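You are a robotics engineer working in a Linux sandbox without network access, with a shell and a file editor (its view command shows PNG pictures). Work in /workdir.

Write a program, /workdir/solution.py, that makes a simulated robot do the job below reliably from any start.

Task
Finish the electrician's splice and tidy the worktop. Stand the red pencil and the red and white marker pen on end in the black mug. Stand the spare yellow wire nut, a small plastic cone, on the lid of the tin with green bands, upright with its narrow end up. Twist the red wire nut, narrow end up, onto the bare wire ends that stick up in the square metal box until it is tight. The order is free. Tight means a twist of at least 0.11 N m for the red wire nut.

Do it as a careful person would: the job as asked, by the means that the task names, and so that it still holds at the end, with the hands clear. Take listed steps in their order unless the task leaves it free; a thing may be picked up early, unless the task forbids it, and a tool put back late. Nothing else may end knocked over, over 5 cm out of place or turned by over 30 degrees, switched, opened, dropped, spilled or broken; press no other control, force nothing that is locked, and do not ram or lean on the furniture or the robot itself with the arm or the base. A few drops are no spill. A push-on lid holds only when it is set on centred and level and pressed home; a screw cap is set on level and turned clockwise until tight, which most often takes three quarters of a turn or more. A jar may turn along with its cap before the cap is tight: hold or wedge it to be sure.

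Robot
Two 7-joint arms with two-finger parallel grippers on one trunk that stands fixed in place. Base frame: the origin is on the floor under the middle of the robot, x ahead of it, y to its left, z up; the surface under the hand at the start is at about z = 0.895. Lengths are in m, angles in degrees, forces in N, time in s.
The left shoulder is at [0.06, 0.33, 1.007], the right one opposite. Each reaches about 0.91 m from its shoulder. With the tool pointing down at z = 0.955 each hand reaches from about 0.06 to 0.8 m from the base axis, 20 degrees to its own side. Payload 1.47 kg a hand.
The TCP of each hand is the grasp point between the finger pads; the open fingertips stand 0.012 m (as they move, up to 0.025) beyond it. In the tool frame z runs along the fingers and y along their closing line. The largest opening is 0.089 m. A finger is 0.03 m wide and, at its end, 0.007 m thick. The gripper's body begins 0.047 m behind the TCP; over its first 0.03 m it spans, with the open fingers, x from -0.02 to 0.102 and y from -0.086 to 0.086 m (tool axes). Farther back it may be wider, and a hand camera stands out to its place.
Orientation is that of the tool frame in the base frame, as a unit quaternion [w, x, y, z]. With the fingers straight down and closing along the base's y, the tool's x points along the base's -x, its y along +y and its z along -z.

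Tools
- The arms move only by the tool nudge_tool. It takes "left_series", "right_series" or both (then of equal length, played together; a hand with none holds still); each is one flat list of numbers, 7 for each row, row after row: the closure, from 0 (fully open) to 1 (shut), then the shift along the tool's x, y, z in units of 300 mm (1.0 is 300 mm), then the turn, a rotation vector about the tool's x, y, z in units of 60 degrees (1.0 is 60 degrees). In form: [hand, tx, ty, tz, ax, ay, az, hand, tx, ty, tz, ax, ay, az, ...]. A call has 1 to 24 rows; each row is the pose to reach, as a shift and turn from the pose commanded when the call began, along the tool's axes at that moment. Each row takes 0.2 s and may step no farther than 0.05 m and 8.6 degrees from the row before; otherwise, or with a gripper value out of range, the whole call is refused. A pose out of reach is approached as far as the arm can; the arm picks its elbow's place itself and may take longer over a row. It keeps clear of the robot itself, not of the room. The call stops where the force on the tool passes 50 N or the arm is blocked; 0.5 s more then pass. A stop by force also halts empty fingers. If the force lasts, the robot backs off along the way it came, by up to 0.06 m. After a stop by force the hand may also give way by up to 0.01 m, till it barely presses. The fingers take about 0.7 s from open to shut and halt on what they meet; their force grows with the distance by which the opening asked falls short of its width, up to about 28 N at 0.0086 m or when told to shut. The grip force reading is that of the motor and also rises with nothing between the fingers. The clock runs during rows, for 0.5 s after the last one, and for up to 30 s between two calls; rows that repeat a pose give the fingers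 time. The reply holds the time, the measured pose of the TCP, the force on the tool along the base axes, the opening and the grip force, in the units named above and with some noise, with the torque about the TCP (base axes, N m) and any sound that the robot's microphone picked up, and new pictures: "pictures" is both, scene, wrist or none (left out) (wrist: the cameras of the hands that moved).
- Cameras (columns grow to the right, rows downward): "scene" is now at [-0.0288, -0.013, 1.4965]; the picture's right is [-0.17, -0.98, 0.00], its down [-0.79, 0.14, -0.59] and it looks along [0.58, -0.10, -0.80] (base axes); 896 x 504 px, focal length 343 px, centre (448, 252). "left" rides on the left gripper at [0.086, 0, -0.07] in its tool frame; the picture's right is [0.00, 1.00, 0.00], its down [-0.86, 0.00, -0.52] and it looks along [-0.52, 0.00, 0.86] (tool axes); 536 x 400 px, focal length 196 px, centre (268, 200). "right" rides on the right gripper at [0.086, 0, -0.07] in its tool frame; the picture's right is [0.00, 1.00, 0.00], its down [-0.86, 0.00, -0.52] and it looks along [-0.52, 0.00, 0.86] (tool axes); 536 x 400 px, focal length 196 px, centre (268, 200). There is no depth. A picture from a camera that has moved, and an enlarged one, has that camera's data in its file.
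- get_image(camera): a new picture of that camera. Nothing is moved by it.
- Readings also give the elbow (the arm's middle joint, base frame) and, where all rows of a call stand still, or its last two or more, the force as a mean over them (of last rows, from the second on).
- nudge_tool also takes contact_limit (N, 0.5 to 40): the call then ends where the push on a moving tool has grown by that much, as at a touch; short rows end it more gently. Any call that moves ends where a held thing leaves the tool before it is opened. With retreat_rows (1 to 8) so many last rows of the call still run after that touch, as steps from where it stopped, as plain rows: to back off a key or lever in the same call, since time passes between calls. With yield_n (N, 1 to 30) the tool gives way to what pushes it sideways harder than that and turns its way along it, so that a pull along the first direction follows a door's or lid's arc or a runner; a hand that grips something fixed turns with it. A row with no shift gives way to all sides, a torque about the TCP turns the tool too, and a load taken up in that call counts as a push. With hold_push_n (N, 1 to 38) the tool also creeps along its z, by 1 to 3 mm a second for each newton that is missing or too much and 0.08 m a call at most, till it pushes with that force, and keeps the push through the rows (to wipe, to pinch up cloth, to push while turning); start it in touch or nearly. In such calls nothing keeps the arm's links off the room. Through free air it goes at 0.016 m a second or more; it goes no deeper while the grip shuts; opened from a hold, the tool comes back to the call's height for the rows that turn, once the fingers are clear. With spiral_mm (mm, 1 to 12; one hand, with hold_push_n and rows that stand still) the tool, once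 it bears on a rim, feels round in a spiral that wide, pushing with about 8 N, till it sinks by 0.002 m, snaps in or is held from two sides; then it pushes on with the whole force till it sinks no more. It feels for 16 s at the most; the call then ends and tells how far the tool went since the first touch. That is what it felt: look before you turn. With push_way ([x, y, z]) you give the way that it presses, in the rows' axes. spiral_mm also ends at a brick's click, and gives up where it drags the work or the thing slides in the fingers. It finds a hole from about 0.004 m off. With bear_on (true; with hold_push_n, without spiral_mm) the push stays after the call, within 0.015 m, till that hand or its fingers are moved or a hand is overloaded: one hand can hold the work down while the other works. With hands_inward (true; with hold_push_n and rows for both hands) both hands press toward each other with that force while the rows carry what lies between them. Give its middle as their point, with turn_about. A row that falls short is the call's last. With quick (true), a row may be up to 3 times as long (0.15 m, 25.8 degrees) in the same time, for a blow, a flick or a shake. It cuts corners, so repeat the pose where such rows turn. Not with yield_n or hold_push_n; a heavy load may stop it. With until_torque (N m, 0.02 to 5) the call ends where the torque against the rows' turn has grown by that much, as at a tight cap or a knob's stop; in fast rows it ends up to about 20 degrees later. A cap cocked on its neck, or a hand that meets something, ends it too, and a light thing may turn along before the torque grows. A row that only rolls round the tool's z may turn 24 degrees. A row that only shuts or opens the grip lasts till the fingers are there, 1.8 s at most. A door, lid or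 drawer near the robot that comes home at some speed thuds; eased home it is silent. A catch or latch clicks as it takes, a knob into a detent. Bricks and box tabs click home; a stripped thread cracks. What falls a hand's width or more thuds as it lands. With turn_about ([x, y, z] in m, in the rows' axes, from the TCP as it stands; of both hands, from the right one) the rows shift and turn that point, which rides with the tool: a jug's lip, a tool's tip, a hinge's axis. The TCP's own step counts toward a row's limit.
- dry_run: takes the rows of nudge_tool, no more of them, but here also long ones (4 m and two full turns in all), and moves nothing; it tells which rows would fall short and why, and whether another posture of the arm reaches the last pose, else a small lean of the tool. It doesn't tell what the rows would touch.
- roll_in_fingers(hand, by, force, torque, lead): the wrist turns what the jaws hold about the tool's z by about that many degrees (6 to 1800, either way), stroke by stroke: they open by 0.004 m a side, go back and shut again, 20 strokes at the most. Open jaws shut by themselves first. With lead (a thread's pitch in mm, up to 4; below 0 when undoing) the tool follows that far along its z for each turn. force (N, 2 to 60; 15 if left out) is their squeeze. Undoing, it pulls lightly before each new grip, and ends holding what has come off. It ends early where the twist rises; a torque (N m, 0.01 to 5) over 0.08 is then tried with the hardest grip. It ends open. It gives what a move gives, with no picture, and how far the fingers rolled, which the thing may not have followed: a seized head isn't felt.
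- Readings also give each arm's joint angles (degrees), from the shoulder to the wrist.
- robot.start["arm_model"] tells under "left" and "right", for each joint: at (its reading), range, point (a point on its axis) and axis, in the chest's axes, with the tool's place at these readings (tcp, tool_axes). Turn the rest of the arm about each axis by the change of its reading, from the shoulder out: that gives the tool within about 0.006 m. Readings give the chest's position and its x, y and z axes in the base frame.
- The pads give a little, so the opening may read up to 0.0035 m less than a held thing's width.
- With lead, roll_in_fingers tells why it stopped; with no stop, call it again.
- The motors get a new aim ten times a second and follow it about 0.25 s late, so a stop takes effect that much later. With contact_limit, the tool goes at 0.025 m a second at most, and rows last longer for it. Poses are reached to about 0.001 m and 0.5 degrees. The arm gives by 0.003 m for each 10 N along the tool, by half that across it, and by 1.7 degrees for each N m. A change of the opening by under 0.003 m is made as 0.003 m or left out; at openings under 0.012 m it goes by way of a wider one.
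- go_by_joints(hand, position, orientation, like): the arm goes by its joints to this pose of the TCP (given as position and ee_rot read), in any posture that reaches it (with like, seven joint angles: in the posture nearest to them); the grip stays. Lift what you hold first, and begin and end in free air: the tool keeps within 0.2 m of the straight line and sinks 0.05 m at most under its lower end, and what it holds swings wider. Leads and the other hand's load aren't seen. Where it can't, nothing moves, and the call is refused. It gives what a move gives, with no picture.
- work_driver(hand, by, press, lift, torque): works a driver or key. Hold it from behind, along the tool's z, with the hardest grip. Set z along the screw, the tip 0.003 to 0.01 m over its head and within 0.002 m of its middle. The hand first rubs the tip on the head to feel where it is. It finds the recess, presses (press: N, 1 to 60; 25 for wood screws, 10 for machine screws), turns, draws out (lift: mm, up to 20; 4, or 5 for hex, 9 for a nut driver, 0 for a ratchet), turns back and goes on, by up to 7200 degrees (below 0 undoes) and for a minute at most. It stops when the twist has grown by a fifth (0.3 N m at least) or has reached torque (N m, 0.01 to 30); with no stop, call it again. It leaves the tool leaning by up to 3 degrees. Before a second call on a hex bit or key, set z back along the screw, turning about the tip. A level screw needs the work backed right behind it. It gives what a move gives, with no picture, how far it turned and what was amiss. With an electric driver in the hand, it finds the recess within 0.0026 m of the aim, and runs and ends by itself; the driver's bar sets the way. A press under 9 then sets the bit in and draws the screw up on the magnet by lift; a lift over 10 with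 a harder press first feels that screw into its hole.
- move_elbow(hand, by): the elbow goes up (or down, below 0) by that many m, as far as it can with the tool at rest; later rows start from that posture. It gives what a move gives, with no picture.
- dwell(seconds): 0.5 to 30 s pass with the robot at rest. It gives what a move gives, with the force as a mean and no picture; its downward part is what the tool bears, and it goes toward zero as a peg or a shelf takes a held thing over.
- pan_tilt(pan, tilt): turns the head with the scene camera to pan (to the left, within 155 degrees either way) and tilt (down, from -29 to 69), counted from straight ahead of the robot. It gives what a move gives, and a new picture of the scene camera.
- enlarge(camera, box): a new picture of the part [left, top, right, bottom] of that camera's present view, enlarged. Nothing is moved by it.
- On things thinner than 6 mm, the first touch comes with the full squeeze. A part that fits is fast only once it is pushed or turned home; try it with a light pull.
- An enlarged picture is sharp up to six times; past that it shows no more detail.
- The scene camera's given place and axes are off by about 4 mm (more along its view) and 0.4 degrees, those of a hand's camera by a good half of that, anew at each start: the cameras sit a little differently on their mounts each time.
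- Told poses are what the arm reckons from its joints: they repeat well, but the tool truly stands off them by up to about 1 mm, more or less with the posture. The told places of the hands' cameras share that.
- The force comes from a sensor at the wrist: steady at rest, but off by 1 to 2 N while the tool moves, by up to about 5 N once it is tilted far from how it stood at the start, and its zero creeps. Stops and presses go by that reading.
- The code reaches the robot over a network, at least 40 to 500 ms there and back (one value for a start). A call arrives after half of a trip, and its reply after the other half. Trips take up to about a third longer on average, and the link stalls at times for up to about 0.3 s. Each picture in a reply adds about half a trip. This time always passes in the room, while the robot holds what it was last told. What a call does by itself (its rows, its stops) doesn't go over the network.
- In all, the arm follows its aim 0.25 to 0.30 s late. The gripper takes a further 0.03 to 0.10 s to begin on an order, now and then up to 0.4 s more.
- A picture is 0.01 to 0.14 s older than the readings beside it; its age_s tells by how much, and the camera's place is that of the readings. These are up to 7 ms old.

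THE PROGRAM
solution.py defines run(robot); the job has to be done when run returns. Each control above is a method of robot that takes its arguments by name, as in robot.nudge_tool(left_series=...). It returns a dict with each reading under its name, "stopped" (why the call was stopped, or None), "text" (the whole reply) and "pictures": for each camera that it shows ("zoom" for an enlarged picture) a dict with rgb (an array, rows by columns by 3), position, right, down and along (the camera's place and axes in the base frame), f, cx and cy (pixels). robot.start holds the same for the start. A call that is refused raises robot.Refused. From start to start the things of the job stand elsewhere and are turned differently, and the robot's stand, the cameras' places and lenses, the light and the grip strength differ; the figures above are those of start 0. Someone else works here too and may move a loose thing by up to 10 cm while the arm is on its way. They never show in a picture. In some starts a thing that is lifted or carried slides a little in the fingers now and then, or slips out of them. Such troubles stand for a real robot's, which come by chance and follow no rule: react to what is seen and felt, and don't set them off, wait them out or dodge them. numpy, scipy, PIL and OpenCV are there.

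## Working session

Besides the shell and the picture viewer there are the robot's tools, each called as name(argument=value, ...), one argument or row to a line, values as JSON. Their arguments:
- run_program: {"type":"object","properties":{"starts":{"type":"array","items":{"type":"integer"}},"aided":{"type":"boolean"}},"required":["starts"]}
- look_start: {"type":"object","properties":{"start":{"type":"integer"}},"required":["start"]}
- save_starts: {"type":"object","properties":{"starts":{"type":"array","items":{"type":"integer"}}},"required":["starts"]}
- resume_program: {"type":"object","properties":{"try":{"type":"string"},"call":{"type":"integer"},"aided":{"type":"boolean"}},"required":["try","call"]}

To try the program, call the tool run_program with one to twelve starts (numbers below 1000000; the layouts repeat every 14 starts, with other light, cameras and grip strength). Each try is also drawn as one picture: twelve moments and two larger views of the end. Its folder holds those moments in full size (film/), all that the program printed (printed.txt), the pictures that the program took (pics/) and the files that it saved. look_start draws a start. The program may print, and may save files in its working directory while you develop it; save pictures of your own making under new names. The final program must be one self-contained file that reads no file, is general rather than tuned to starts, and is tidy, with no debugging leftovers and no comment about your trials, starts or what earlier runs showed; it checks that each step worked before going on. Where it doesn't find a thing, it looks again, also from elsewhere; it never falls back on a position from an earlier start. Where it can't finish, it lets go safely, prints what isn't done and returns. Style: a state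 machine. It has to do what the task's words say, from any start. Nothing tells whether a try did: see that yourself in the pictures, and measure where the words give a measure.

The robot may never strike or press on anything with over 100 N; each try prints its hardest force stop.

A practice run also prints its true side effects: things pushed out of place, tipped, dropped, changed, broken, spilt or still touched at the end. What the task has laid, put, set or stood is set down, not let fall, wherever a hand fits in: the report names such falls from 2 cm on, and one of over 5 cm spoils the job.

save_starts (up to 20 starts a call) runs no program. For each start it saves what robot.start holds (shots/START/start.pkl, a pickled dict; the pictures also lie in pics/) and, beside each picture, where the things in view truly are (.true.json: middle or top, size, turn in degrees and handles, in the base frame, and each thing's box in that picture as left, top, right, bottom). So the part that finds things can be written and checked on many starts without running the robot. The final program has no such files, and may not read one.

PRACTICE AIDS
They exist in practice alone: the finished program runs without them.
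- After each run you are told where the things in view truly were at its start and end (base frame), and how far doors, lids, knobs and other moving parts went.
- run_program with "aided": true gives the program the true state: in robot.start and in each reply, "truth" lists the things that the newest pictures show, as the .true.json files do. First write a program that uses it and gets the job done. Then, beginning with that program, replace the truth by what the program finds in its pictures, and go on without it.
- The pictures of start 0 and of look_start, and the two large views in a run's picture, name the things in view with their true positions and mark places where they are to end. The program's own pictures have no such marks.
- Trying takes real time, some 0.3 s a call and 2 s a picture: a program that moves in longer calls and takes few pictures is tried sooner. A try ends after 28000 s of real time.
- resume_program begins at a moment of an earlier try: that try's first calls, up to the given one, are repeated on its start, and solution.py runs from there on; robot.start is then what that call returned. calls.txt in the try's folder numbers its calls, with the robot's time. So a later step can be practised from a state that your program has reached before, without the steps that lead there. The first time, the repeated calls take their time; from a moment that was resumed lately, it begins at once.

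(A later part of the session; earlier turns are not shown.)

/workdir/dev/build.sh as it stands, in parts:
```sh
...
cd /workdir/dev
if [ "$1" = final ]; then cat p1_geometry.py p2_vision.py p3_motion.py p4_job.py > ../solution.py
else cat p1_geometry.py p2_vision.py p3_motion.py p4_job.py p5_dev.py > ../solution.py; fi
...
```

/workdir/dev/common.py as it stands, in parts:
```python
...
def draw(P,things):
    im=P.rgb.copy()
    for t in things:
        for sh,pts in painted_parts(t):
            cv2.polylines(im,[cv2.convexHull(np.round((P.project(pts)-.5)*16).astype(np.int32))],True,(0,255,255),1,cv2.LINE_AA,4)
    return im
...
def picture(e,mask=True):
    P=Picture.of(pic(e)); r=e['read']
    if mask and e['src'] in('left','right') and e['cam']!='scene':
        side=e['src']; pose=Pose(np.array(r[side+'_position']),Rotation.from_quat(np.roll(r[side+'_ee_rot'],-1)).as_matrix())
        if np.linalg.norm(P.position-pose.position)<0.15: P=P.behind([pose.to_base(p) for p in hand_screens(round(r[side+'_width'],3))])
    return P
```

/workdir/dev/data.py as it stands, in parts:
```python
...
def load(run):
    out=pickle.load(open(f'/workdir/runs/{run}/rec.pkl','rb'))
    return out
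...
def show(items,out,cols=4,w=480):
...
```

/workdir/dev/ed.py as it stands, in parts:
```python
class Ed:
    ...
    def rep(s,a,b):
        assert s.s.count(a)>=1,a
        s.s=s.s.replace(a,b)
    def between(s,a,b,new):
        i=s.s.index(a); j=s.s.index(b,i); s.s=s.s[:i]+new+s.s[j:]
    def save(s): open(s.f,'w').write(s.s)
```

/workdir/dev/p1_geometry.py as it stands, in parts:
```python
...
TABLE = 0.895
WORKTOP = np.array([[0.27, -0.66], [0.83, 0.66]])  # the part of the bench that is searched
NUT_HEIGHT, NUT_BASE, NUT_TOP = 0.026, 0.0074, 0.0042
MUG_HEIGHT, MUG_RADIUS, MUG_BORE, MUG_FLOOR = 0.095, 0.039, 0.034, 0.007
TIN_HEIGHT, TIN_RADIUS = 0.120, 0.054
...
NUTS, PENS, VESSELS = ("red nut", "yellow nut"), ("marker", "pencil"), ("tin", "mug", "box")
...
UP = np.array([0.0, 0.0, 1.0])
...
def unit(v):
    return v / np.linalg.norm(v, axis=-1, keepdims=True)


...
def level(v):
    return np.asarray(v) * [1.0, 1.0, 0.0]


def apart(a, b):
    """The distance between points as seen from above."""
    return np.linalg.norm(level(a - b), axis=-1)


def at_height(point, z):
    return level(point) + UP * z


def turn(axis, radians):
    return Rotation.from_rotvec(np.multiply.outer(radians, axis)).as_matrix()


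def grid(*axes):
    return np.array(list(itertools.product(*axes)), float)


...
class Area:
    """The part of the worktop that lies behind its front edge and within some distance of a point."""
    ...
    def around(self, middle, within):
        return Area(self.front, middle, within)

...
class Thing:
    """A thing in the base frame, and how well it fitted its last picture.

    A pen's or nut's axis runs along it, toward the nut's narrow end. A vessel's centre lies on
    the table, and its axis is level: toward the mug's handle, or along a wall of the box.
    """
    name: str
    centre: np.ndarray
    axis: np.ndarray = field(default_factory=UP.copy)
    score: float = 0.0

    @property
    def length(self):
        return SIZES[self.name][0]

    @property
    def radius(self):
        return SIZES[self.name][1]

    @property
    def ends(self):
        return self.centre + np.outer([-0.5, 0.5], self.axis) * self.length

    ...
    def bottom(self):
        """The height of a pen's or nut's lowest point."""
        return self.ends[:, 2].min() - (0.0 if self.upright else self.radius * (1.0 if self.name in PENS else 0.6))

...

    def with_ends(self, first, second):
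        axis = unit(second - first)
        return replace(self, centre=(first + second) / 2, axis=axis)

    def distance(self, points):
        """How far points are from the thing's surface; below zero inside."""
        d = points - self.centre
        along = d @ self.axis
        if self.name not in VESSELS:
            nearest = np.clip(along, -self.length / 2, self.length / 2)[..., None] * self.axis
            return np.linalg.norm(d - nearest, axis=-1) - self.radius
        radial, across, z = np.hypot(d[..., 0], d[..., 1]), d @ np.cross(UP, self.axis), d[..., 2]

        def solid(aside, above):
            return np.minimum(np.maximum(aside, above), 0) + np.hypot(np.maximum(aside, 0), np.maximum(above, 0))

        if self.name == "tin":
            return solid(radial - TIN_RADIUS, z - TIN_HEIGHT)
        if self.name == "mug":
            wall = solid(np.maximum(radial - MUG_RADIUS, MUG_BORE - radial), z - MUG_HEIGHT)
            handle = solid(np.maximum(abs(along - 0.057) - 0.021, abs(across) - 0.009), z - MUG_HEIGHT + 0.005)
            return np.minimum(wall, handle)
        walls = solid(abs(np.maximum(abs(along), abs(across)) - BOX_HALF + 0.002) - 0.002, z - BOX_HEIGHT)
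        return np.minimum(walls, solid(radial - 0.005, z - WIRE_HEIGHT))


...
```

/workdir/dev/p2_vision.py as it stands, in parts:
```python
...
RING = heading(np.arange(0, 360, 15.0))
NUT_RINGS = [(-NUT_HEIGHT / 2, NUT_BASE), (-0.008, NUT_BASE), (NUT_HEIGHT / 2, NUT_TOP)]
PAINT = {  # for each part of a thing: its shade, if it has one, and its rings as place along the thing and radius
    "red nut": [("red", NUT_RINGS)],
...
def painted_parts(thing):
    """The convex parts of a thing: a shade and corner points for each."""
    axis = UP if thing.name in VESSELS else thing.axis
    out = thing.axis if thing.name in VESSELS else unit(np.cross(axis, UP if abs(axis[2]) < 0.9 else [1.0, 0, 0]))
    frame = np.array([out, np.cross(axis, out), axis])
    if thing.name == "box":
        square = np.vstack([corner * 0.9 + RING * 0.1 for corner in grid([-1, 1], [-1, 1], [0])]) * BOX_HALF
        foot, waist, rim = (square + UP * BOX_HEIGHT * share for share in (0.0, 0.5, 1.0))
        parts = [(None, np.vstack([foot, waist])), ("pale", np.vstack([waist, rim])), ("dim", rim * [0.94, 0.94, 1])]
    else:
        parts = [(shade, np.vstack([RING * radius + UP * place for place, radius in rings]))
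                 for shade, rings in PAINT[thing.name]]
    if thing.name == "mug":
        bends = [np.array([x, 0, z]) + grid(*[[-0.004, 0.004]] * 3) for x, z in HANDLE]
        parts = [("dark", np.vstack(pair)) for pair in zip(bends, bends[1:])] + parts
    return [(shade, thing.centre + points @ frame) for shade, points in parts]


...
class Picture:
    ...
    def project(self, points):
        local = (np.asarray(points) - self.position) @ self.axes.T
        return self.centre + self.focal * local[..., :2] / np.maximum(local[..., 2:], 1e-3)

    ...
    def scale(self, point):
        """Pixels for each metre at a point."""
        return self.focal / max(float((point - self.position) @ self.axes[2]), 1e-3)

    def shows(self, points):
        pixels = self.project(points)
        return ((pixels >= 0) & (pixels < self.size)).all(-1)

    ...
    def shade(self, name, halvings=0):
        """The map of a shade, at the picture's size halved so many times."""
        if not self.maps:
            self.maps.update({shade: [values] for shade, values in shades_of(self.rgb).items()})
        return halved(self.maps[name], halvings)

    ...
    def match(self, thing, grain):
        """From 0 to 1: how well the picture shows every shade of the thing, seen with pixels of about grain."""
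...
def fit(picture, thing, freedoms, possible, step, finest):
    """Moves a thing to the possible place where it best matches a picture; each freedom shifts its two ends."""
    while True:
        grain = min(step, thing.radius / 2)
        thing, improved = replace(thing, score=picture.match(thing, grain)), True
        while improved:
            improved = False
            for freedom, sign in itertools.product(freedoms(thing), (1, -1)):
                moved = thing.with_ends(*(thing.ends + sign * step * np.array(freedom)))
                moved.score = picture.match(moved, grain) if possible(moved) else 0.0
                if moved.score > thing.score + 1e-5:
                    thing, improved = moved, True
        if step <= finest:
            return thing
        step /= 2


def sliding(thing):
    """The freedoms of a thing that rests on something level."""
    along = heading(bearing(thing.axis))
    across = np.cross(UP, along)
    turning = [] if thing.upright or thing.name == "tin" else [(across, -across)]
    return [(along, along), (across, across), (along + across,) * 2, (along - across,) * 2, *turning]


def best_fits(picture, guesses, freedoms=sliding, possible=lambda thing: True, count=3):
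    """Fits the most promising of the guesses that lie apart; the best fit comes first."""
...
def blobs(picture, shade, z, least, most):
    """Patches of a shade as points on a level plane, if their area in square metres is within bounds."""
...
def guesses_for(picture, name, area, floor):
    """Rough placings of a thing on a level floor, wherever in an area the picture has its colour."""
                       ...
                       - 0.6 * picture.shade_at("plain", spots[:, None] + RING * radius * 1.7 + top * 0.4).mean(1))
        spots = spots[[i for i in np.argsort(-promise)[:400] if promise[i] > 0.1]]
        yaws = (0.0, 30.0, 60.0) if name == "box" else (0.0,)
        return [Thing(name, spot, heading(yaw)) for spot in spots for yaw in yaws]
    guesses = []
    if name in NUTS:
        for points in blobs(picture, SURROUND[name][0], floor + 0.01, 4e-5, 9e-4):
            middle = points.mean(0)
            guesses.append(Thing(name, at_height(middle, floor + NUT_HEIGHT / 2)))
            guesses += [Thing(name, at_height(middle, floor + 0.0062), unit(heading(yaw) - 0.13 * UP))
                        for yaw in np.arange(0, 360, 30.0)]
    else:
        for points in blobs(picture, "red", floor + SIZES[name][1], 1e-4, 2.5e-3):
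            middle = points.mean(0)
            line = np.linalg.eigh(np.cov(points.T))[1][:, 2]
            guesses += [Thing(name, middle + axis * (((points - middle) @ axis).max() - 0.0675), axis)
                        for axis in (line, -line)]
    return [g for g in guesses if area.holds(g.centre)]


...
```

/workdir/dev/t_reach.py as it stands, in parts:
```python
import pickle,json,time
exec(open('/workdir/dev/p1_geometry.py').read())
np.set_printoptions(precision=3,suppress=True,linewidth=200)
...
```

```bash
cd /workdir/dev; cat data.py | head -40; python3 - <<'E'
from common import *
import glob,json
f=glob.glob('/workdir/shots/0/**/*.true.json',recursive=True)[0]
T=json.load(open(f)); T=T if isinstance(T,list) else T.get('things',T)
for t in T:
    if 'nut' in t['name'] or 'knob' in t['name']: print(t)
items=[]
for s in range(56,64):
    R=load(f'019_start{s}'); e=[e for e in R if e['n']==1 and e['cam']=='scene'][0]
    items.append((picture(e).rgb[90:420,130:770],str(s)))
show(items,'/workdir/v/v.png',cols=3,w=530)
E
```

```text
import pickle,cv2,numpy as np,glob
def load(run):
    out=pickle.load(open(f'/workdir/runs/{run}/rec.pkl','rb'))
    return out
def pic(e):
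    d=dict(e['data']); d['rgb']=cv2.imdecode(np.frombuffer(d['png'],np.uint8),1)[...,::-1].copy(); return d
def show(items,out,cols=4,w=480):
    import sys; sys.path.insert(0,'/workdir/dev')
    from mont import mont
    ims=[]
    for im,label in items:
        im=np.ascontiguousarray(im[...,::-1]); s=w/im.shape[1]
        im=cv2.resize(im,None,fx=s,fy=s,interpolation=cv2.INTER_AREA if s<1 else cv2.INTER_CUBIC)
        cv2.putText(im,label,(3,14),0,0.45,(0,255,255),1); ims.append(im)
    mont(ims,out,cols,w,False)
{'name': 'yellow wire nut', 'centre': [0.51, -0.395, 0.908], 'size': [0.016, 0.015, 0.026], 'yaw': -92.0, 'tilt': 0, 'foot_top_z': [0.895, 0.921], 'box': [562, 192, 572, 203]}
{'name': 'red wire nut', 'centre': [0.47, 0.05, 0.908], 'size': [0.016, 0.015, 0.026], 'yaw': 180.0, 'tilt': 0, 'foot_top_z': [0.895, 0.921], 'box': [379, 230, 386, 242]}Traceback (most recent call last):
  File "<stdin>", line 9, in <module>
IndexError: list index out of range
```

View /workdir/v/v.png

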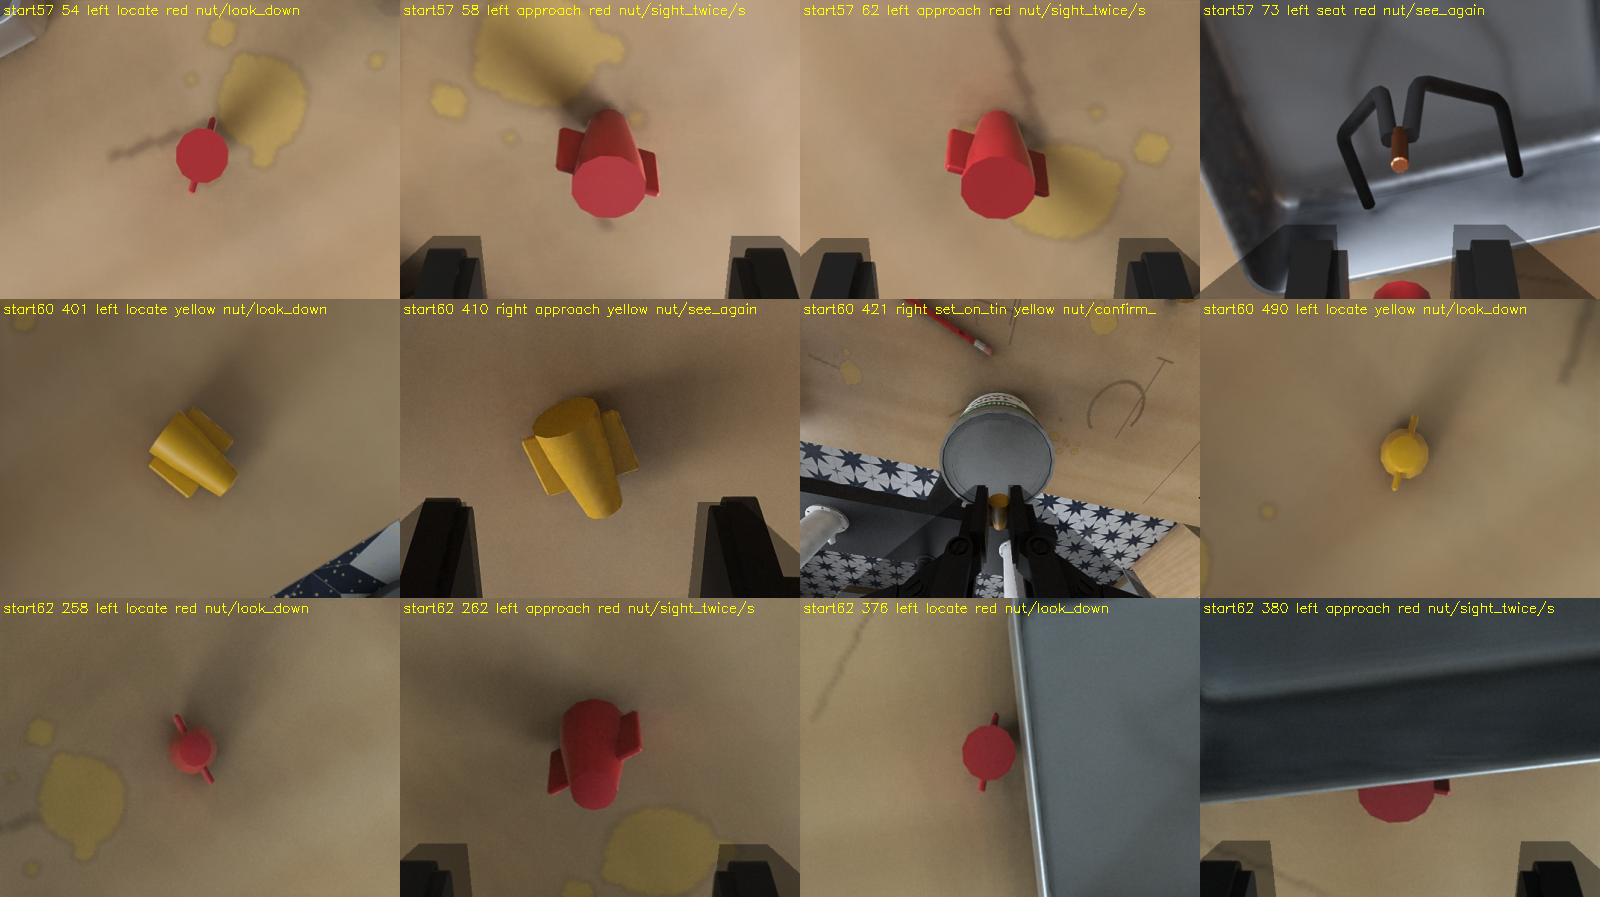

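```bash
cd /workdir/dev; python3 - <<'E'
from common import *
items=[]
for s in range(56,64):
    R=load(f'019_start{s}'); e=[e for e in R if e['cam']=='scene'][1]
    items.append((picture(e).rgb[90:420,130:770],str(s)))
show(items,'/workdir/v/v.png',cols=3,w=530)
E
```

```text
(no output)
```

View /workdir/v/v.png

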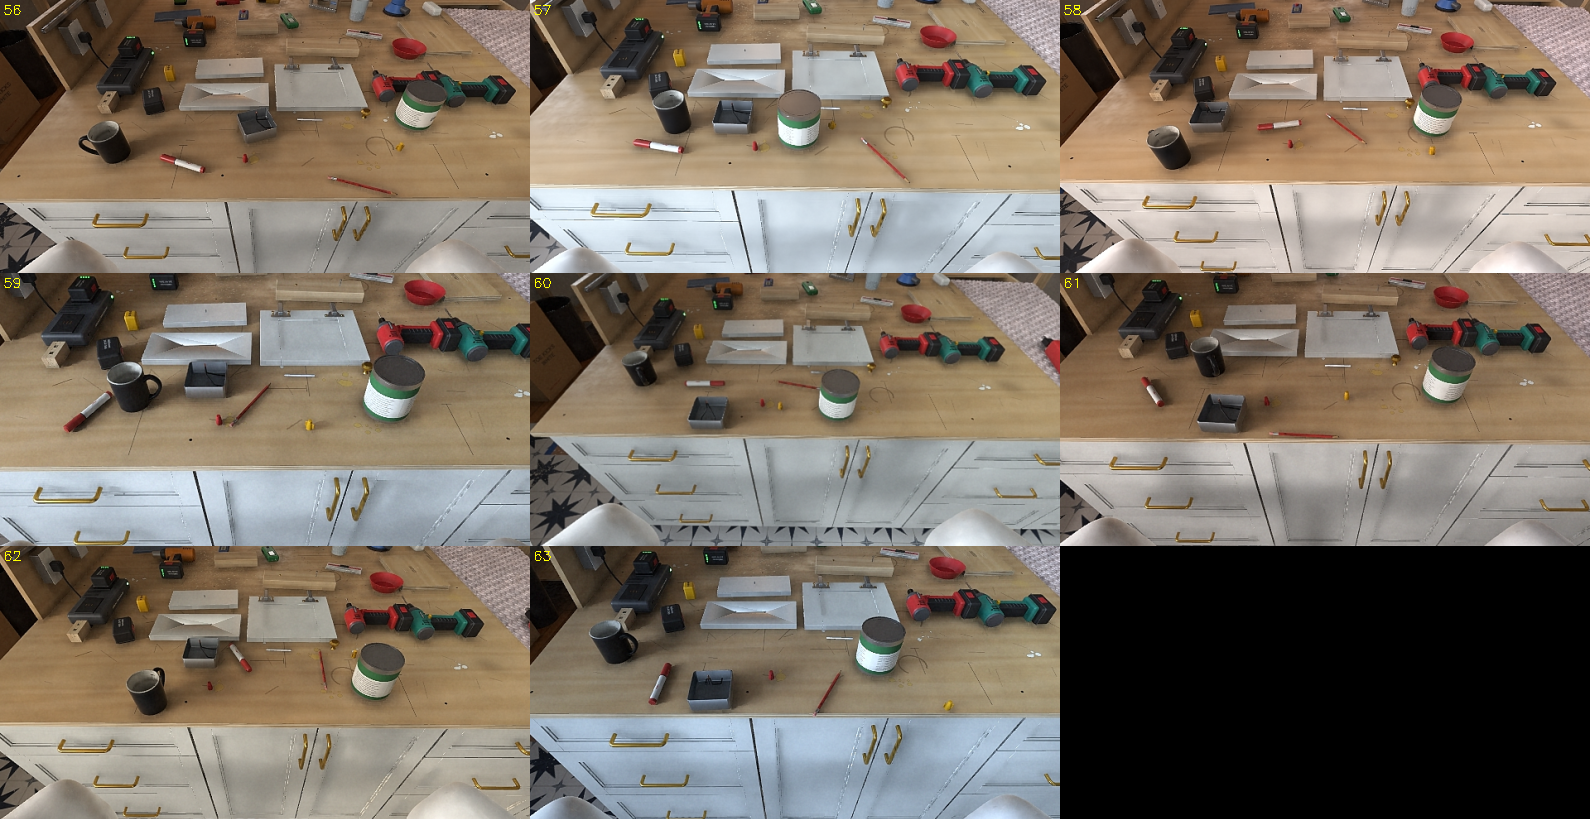

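```bash
cd /workdir/dev; mkdir -p old/b19; cp p1_geometry.py p2_vision.py p3_motion.py p4_job.py old/b19/; cat ed.py; python3 - <<'E'
from ed import Ed
e=Ed('p1_geometry.py')
e.rep('NUT_HEIGHT, NUT_BASE, NUT_TOP = 0.026, 0.0074, 0.0042','NUT_HEIGHT, NUT_BASE, NUT_TOP, NUT_WING = 0.026, 0.0077, 0.0042, 0.011')
e.rep('''    score: float = 0.0

''','''    score: float = 0.0
    roll: float = 0.0  # of a nut's wings about its axis

''')
e.rep('''    def with_ends(self, first, second):
        axis = unit(second - first)
        return replace(self, centre=(first + second) / 2, axis=axis)
''','''    def altered(self, first, second, wings=0.0):
        """The thing with its two ends shifted, and the tips of its wings turned on by some way."""
        first, second = self.ends + [first, second]
        return replace(self, centre=(first + second) / 2, axis=unit(second - first),
                       roll=self.roll + np.degrees(wings / NUT_WING))
''')
e.rep("self.radius * (1.0 if self.name in PENS else 0.6))","self.radius)")
e.save()
e=Ed('p2_vision.py')
e.rep('''    frame = np.array([out, np.cross(axis, out), axis])
''','''    frame = np.array([out, np.cross(axis, out), axis])
''')
e.rep('''    if thing.name == "mug":
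        bends =''','''    if thing.name in NUTS:
        parts.append((parts[0][0], WINGS @ turn(UP, np.radians(thing.roll)).T))
    if thing.name == "mug":
        bends =''')
e.rep('''PAINT = {''','''WINGS = grid([-NUT_WING, NUT_WING], [-0.0008, 0.0008], [-0.01, 0.003])
PAINT = {''')
e.rep("moved = thing.with_ends(*(thing.ends + sign * step * np.array(freedom)))","moved = thing.altered(*(sign * step * part for part in freedom))")
e.rep("each freedom shifts its two ends.","each freedom alters it in one way.")
e.rep('''    return [(along, along), (across, across), (along + across,) * 2, (along - across,) * 2, *turning]''',
'''    rolling = [(0 * UP, 0 * UP, 1.5)] if thing.name in NUTS else []
    return [(along, along), (across, across), (along + across,) * 2, (along - across,) * 2, *turning, *rolling]''')
e.save()
E
cat > t_nutfit.py <<'E'
from common import *
import glob
from scipy.optimize import minimize
S=[]
for d in sorted(glob.glob('/workdir/runs/019_start*'))+sorted(glob.glob('/workdir/runs/017_start*'))[:6]:
    for e in load(d.split('/')[-1]):
        if e['tag'].startswith('approach') and 'nut' in e['tag'] and 'see_again' in e['tag']:
            n=' '.join(e['tag'].split('/')[0].split()[1:]); t=e['truth'][n]
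            if t['at']!=e['n']: continue
            P=picture(e); c=np.array(t['centre'])
            if t['tilt']==90:
                a=unit(level(e['things'][n][1])); G=[Thing(n,at_height(c,TABLE+.0078)+s,a,0,r) for r in range(0,180,20) for s in np.vstack([np.zeros(3),RING[::4]*.003])]
            else: G=[Thing(n,c+s,UP*(1 if t['tilt']<90 else -1),0,r) for r in range(0,180,20) for s in np.vstack([np.zeros(3),RING[::4]*.003])]
            f=best_fits(P,G,count=1)[0]
            if f.score>.7: S.append([P,f])
print(len(S),np.round([f.score for _,f in S],2).tolist())
import random; random.seed(1); random.shuffle(S); S=S[:30]
def setp(p):
    global WINGS
    b,mid,zm,top,w,th,z0,z1=np.array(p)/1000
    NUT_RINGS[:]=[(-.013,b),(zm,mid),(.013,top)]; WINGS=grid([-w,w],[-th,th],[z0,z1])
p=np.array([7.7,7.7,-8,4.2,11,.8,-10,3])
for it in range(4):
    def sc(p): setp(p); return np.mean([P.match(f,0.0002) for P,f in S])
    best=sc(p)
    for step in (.6,.3,.15):
        imp=True
        while imp:
            imp=False
            for i in range(8):
                for s in (1,-1):
                    q=p.copy(); q[i]+=s*step*(3 if i==2 else 1); v=sc(q)
                    if v>best+1e-4: p,best,imp=q,v,True
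    setp(p); print(p.round(2).tolist(),best)
    for s in S: s[1]=fit(s[0],s[1],sliding,lambda t:True,0.001,0.0002)
show([(draw(P,[f]),f'{f.score:.2f}') for P,f in S[:12]],'/workdir/v/v.png',cols=4,w=400)
E
time python3 t_nutfit.py
```

```text
class Ed:
    def __init__(s,f): s.f=f; s.s=open(f).read()
    def rep(s,a,b):
        assert s.s.count(a)>=1,a
        s.s=s.s.replace(a,b)
    def between(s,a,b,new):
        i=s.s.index(a); j=s.s.index(b,i); s.s=s.s[:i]+new+s.s[j:]
    def save(s): open(s.f,'w').write(s.s)<string>:43: RuntimeWarning: invalid value encountered in divide
<string>:158: RuntimeWarning: invalid value encountered in cast
Traceback (most recent call last):
  File "/workdir/dev/t_nutfit.py", line 14, in <module>
    f=best_fits(P,G,count=1)[0]
      ~~~~~~~~~^^^^^^^^^^^^^
  File "<string>", line 227, in best_fits
  File "<string>", line 227, in <genexpr>
  File "<string>", line 198, in fit
  File "<string>", line 151, in match
ValueError: cannot convert float NaN to integer

real	0m3.719s
user	0m3.186s
sys	0m0.661s
```

View /workdir/v/v.png

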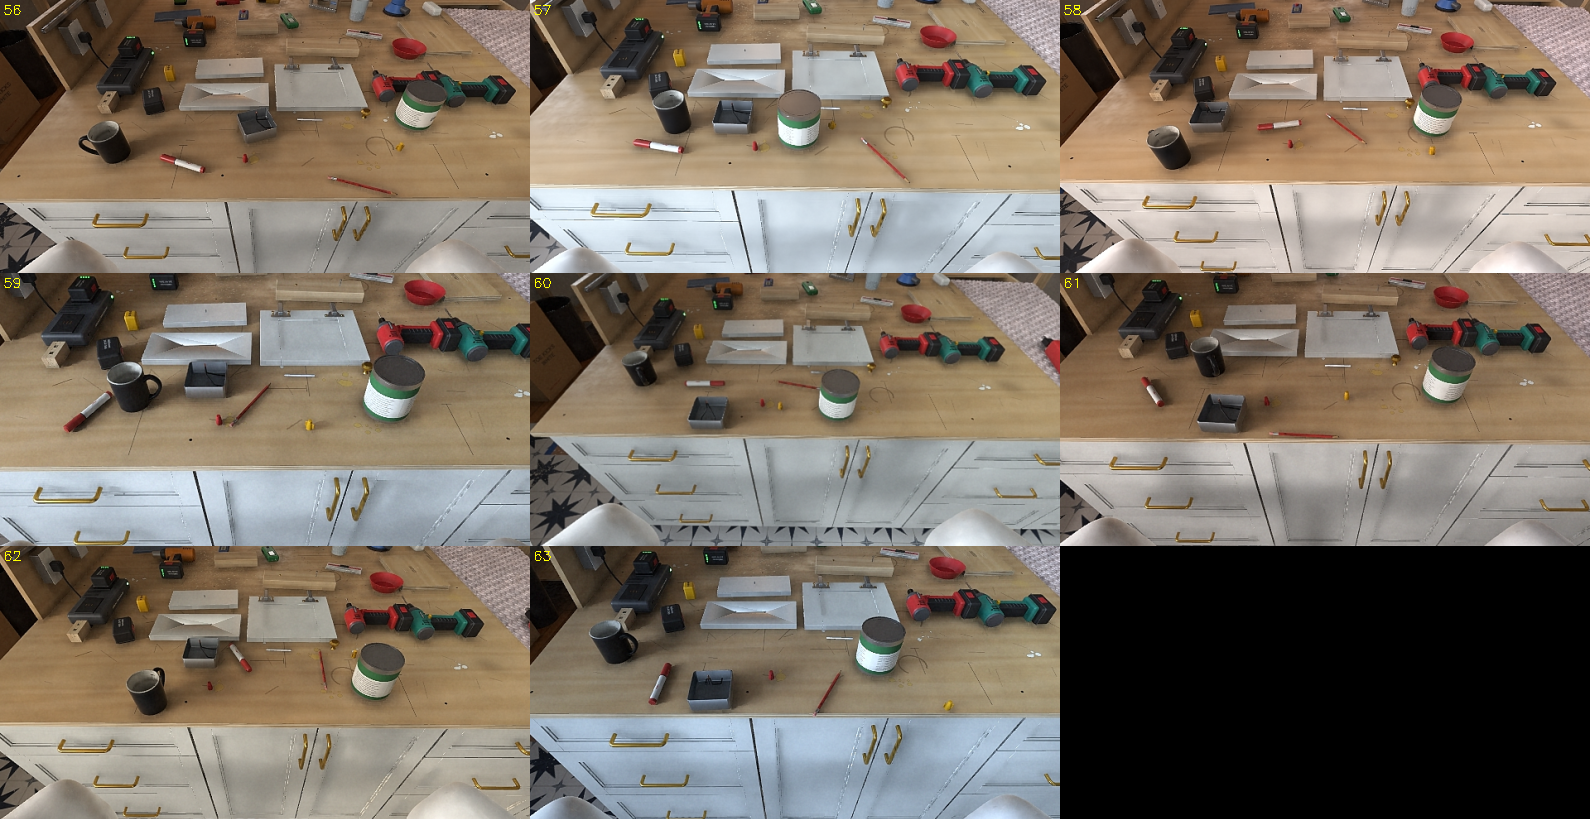

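```bash
cd /workdir/dev; sed -i "s/a=unit(level(e\['things'\]\[n\]\[1\]));/a=unit(level(e['things'][n][1])+1e-6*heading(0));/" t_nutfit.py; rm -f ../v/v.png; time python3 t_nutfit.py
```

```text
83 [0.95, 0.96, 0.89, 0.95, 0.96, 0.95, 0.78, 0.79, 0.83, 0.79, 0.78, 0.88, 0.89, 0.88, 0.87, 0.94, 0.95, 0.94, 0.8, 0.91, 0.83, 0.78, 0.88, 0.85, 0.95, 0.96, 0.78, 0.91, 0.95, 0.95, 0.86, 0.91, 0.88, 0.95, 0.82, 0.91, 0.82, 0.92, 0.95, 0.9, 0.83, 0.8, 0.93, 0.93, 0.93, 0.92, 0.89, 0.81, 0.75, 0.83, 0.8, 0.79, 0.9, 0.82, 0.86, 0.8, 0.8, 0.9, 0.9, 0.77, 0.94, 0.96, 0.96, 0.9, 0.9, 0.82, 0.82, 0.89, 0.95, 0.96, 0.89, 0.94, 0.95, 0.94, 0.82, 0.96, 0.81, 0.9, 0.95, 0.96, 0.96, 0.9, 0.96]
[7.55, 7.25, -5.75, 3.9, 11.0, 0.8, -10.0, 3.0] 0.898151130058414
[7.55, 7.25, -6.65, 3.9, 11.0, 0.8, -10.0, 3.0] 0.903887803230139
[7.55, 7.25, -6.65, 3.9, 11.0, 0.8, -10.0, 3.0] 0.9039763725982451
[7.55, 7.25, -6.65, 3.9, 11.0, 0.8, -10.0, 3.0] 0.9040060436812976
real	0m14.514s
user	0m13.544s
sys	0m1.043s
```

View /workdir/v/v.png

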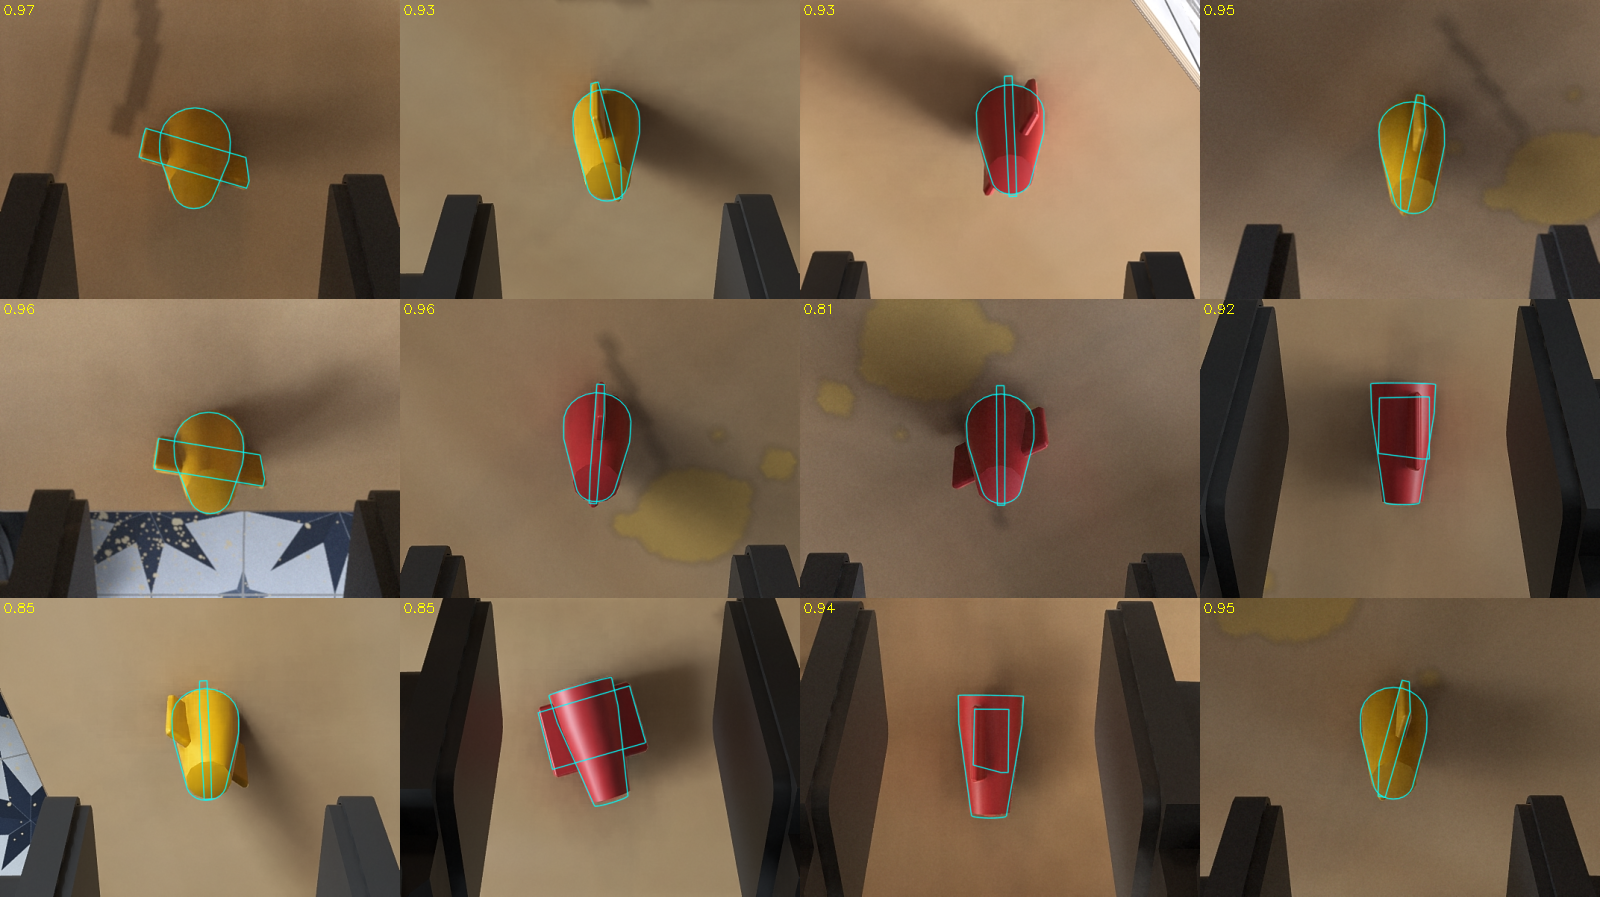

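```bash
cd /workdir/dev; python3 - <<'E'
from ed import Ed
e=Ed('p1_geometry.py')
e.between('    def altered(','    def distance(','''    def with_ends(self, first, second):
        return replace(self, centre=(first + second) / 2, axis=unit(second - first))

''')
e.rep('NUT_HEIGHT, NUT_BASE, NUT_TOP, NUT_WING = 0.026, 0.0077, 0.0042, 0.011','NUT_HEIGHT, NUT_BASE, NUT_TOP = 0.026, 0.0077, 0.0044')
e.save()
e=Ed('p2_vision.py')
e.rep("WINGS = grid([-NUT_WING, NUT_WING],","WINGS = grid([-0.0113, 0.0113],")
e.rep("moved = thing.altered(*(sign * step * part for part in freedom))","moved = thing.with_ends(*(thing.ends + sign * step * np.array(freedom)))")
e.rep("each freedom alters it in one way.","each freedom shifts its two ends.")
e.rep('''    rolling = [(0 * UP, 0 * UP, 1.5)] if thing.name in NUTS else []
''','')
e.rep(", *turning, *rolling]",", *turning]")
e.rep('''        thing, improved = replace(thing, score=picture.match(thing, grain)), True
''','''        rolled = [replace(thing, roll=roll) for roll in (range(0, 180, 12) if thing.name in NUTS else [0])]
        thing, improved = max((replace(t, score=picture.match(t, grain)) for t in rolled), key=lambda t: t.score), True
''')
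e.save()
E
sed -i 's/for r in range(0,180,20) for s/for r in [0] for s/; s/p=np.array(\[7.7,7.7,-8,4.2,11,.8,-10,3\])/p=np.array([7.7,7.0,-7,4.4,11.3,.8,-10,4.5])/' t_nutfit.py; rm -f ../v/v.png; time python3 t_nutfit.py
```

```text
83 [0.93, 0.94, 0.88, 0.94, 0.95, 0.93, 0.75, 0.79, 0.81, 0.8, 0.75, 0.87, 0.89, 0.87, 0.86, 0.91, 0.92, 0.91, 0.9, 0.88, 0.83, 0.75, 0.87, 0.83, 0.94, 0.95, 0.85, 0.89, 0.94, 0.95, 0.85, 0.91, 0.86, 0.93, 0.93, 0.9, 0.82, 0.92, 0.93, 0.88, 0.87, 0.9, 0.9, 0.9, 0.91, 0.91, 0.89, 0.82, 0.76, 0.88, 0.9, 0.89, 0.9, 0.79, 0.85, 0.87, 0.89, 0.9, 0.9, 0.77, 0.91, 0.94, 0.94, 0.91, 0.89, 0.81, 0.81, 0.87, 0.94, 0.95, 0.87, 0.93, 0.94, 0.92, 0.93, 0.94, 0.79, 0.89, 0.93, 0.94, 0.95, 0.89, 0.95]
[7.4, 7.15, -6.55, 4.1, 11.3, 0.8, -10.0, 4.5] 0.9108445184080438
[7.4, 7.15, -6.55, 4.1, 11.3, 0.8, -10.0, 4.5] 0.91947858013693
[7.4, 7.15, -6.55, 4.1, 11.3, 0.8, -10.0, 4.5] 0.9197307710578833
[7.4, 7.15, -6.55, 4.1, 11.3, 0.8, -10.0, 4.5] 0.9197307710578833
real	0m16.098s
user	0m15.225s
sys	0m0.928s
```

View /workdir/v/v.png

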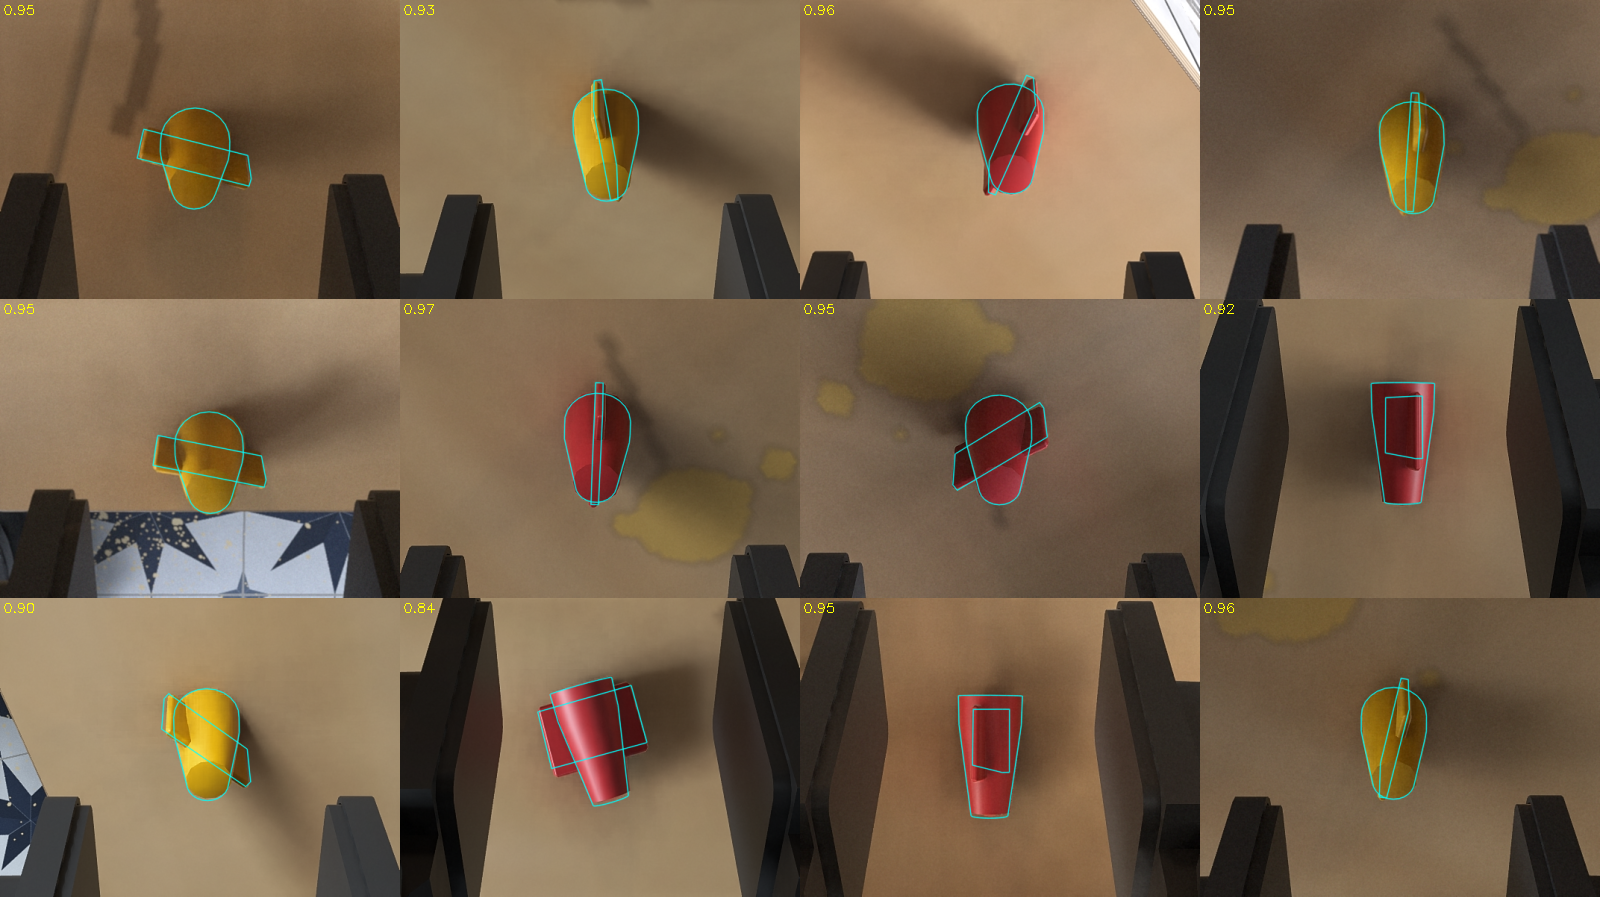

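```bash
cd /workdir/dev; sed -i 's/    global WINGS/    import common/; s/; WINGS=grid/; common.WINGS=grid/' t_nutfit.py; python3 t_nutfit.py | tail -2
```

```text
[7.4, 6.7, -2.5, 3.95, 11.15, -0.25, -10.75, 4.8] 0.9280033596948906
[7.4, 6.7, -2.5, 3.95, 11.15, -0.25, -10.75, 4.8] 0.9281080615806494
```

```bash
cd /workdir/dev; python3 - <<'E'
from ed import Ed
e=Ed('p1_geometry.py')
e.rep('= 0.026, 0.0077, 0.0044','= 0.026, 0.0074, 0.0041')
e.save()
e=Ed('p2_vision.py')
e.rep("(-0.008, NUT_BASE), (NUT","(-0.003, 0.0068), (NUT")
e.rep("WINGS = grid([-0.0113, 0.0113], [-0.0008, 0.0008], [-0.01, 0.003])","WINGS = grid([-0.0112, 0.0112], [-0.0004, 0.0004], [-0.0107, 0.0048])")
e.between("            guesses.append(Thing(name, at_height(middle, floor + NUT_HEIGHT / 2)))","    else:\n        for points in blobs(picture, \"red\"",
'''            guesses += [Thing(name, at_height(middle, floor + NUT_HEIGHT / 2), axis) for axis in (UP, -UP)]
            guesses += [Thing(name, at_height(middle, floor + NUT_BASE), axis) for axis in RING[::2]]
''')
e.save()
E
cat > t_nutcls.py <<'E'
from common import *
import glob,collections
from multiprocessing import Pool
def one(d):
    out=[]; R=load(d.split('/')[-1])
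    for e in R:
        if 'nut' not in e['tag'] or e['cam']!='zoom' or e['src']=='scene' or 'confirm' in e['tag']: continue
        n=' '.join(e['tag'].split('/')[0].split()[1:3]); t=e['truth'].get(n)
        if not t or t['at']!=e['n']: continue
        P=picture(e); c=np.array(t['centre'])
        floor=TABLE if c[2]<0.912 else TABLE+TIN_HEIGHT if abs(c[2]-1.024)<.006 and n=='yellow nut' and not e['tag'].startswith('set_') else None
        if floor is None or c[2]<.89 or not P.shows(c+grid(*[[-.014,.014]]*3)).all() or P.scale(c)<1500: continue
        G=guesses_for(P,n,Area().around(c,.02),floor)
        if not G: continue
        F=best_fits(P,G,count=8); cl=lambda f:0 if f.axis[2]>.7 else 2 if f.axis[2]<-.7 else 1
        sc=[max([f.score for f in F if cl(f)==k]+[0]) for k in range(3)]
        L=[f for f in F if cl(f)==1]; flip=max([f.score for f in L if f.axis@L[0].axis<.5]+[0])
        v=P.position-c; sl=np.degrees(np.arctan2(np.hypot(*v[:2]),v[2]))
        out.append((d[-11:],e['n'],round(t['tilt']/90),sc,flip,sl,np.linalg.norm(v),floor>TABLE,apart(F[0].centre,c)))
    return out
if __name__=='__main__':
    ds=sorted(glob.glob('/workdir/runs/019_start*'))+sorted(glob.glob('/workdir/runs/01[67]_start*'))
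    with Pool(6) as p: O=sum(p.map(one,ds),[])
    pickle.dump(O,open('/tmp/O.pkl','wb'))
    for k in range(3):
        for lo,hi in((0,10),(10,20),(20,33),(33,42),(42,52),(52,90)):
            S=[o for o in O if o[2]==k and lo<=o[5]<hi]
            if S:
                own=np.array([o[3][k] for o in S]); m=[np.array([o[3][k]-o[3][j] for o in S]) for j in range(3) if j!=k]+([np.array([o[3][1]-o[4] for o in S])] if k==1 else [])
                print(['up','lying','inv'][k],lo,hi,len(S),'own %.2f/%.2f'%(own.min(),np.median(own)),'margins',['%.2f/%.2f'%(x.min(),np.median(x)) for x in m])
    for o in O:
        if np.argmax(o[3])!=o[2] and max(o[3])>.5: print(o[0],o[1],o[2],np.round(o[3],2).tolist(),round(o[5]),round(o[6],2),o[7])
E
nproc; time python3 t_nutcls.py
```

```text
2
up 0 10 82 own 0.76/0.83 margins ['0.31/0.34', '0.10/0.12']
up 10 20 13 own 0.70/0.89 margins ['0.24/0.31', '0.05/0.10']
up 20 33 72 own 0.82/0.94 margins ['0.05/0.14', '0.04/0.09']
up 33 42 15 own 0.86/0.91 margins ['0.03/0.09', '0.06/0.12']
up 42 52 4 own 0.89/0.92 margins ['-0.01/0.02', '0.06/0.08']
up 52 90 36 own 0.78/0.88 margins ['-0.10/0.03', '0.02/0.09']
lying 0 10 128 own 0.63/0.92 margins ['0.06/0.24', '0.07/0.22', '0.00/0.15']
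lying 10 20 10 own 0.70/0.89 margins ['0.11/0.25', '0.11/0.23', '0.03/0.13']
lying 20 33 15 own 0.64/0.91 margins ['-0.03/0.21', '-0.11/0.18', '0.02/0.11']
lying 33 42 23 own 0.43/0.88 margins ['-0.02/0.17', '-0.05/0.16', '0.00/0.10']
lying 42 52 14 own 0.60/0.82 margins ['0.06/0.12', '0.09/0.14', '0.01/0.09']
lying 52 90 1 own 0.57/0.57 margins ['0.08/0.08', '0.11/0.11', '0.01/0.01']
inv 0 10 8 own 0.94/0.96 margins ['0.05/0.07', '0.35/0.36']
inv 10 20 3 own 0.80/0.80 margins ['0.01/0.01', '0.20/0.20']
inv 20 33 5 own 0.35/0.37 margins ['-0.02/0.01', '-0.07/-0.04']
019_start57 216 1 [0.64, 0.63, 0.68] 35 0.33 False
019_start57 217 1 [0.64, 0.62, 0.68] 35 0.33 False
019_start57 226 1 [0.66, 0.64, 0.74] 27 0.3 False
019_start58 363 0 [0.78, 0.87, 0.75] 53 0.24 True
019_start58 364 0 [0.78, 0.88, 0.74] 53 0.24 True
019_start63 268 1 [0.88, 0.88, 0.84] 41 0.36 False
016_start43 97 0 [0.91, 0.92, 0.84] 44 0.15 False
016_start43 116 0 [0.79, 0.79, 0.7] 53 0.25 True
016_start43 117 0 [0.78, 0.79, 0.7] 53 0.25 True
016_start44 93 0 [0.92, 0.93, 0.83] 44 0.15 False
016_start44 116 0 [0.85, 0.87, 0.77] 52 0.24 True
016_start44 117 0 [0.85, 0.88, 0.77] 52 0.24 True
016_start48 114 0 [0.81, 0.84, 0.78] 53 0.25 True
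016_start48 115 0 [0.81, 0.87, 0.79] 53 0.25 True
real	1m16.842s
user	2m25.421s
sys	0m1.791s
```

```bash
cd /workdir/dev; cat > t_nutv.py <<'E'
from common import *
O=pickle.load(open('/tmp/O.pkl','rb'))
S=[o for o in O if o[2]==1 and (o[3][1]<.75 or o[3][1]-o[4]<.05) and o[5]<42]
print(len(S)); items=[]; last=None
for o in S:
    if last and last[0]==o[0] and o[1]-last[1]<12: continue
    last=o; e=[e for e in load(o[0]) if e['n']==o[1]][0]; n=' '.join(e['tag'].split('/')[0].split()[1:3]); c=np.array(e['truth'][n]['centre'])
    P=picture(e); F=best_fits(P,guesses_for(P,n,Area().around(c,.02),TABLE if c[2]<1 else TABLE+TIN_HEIGHT),count=8)
    u=P.project(c).astype(int); r=int(P.scale(c)*.03); im=draw(P,F[:1]); sh=(P.shade(n.split()[0])*255).astype(np.uint8)
    cr=lambda a:cv2.resize(a[max(0,u[1]-r):u[1]+r,max(0,u[0]-r):u[0]+r],(200,200))
    items.append((np.hstack([cr(im),cr(np.dstack([sh]*3))]),f"{o[0][-2:]} {o[1]} {o[3][1]:.2f} {o[4]:.2f}"))
show(items[:20],'/workdir/v/v.png',cols=4,w=400)
E
python3 t_nutv.py
```

```text
20
```

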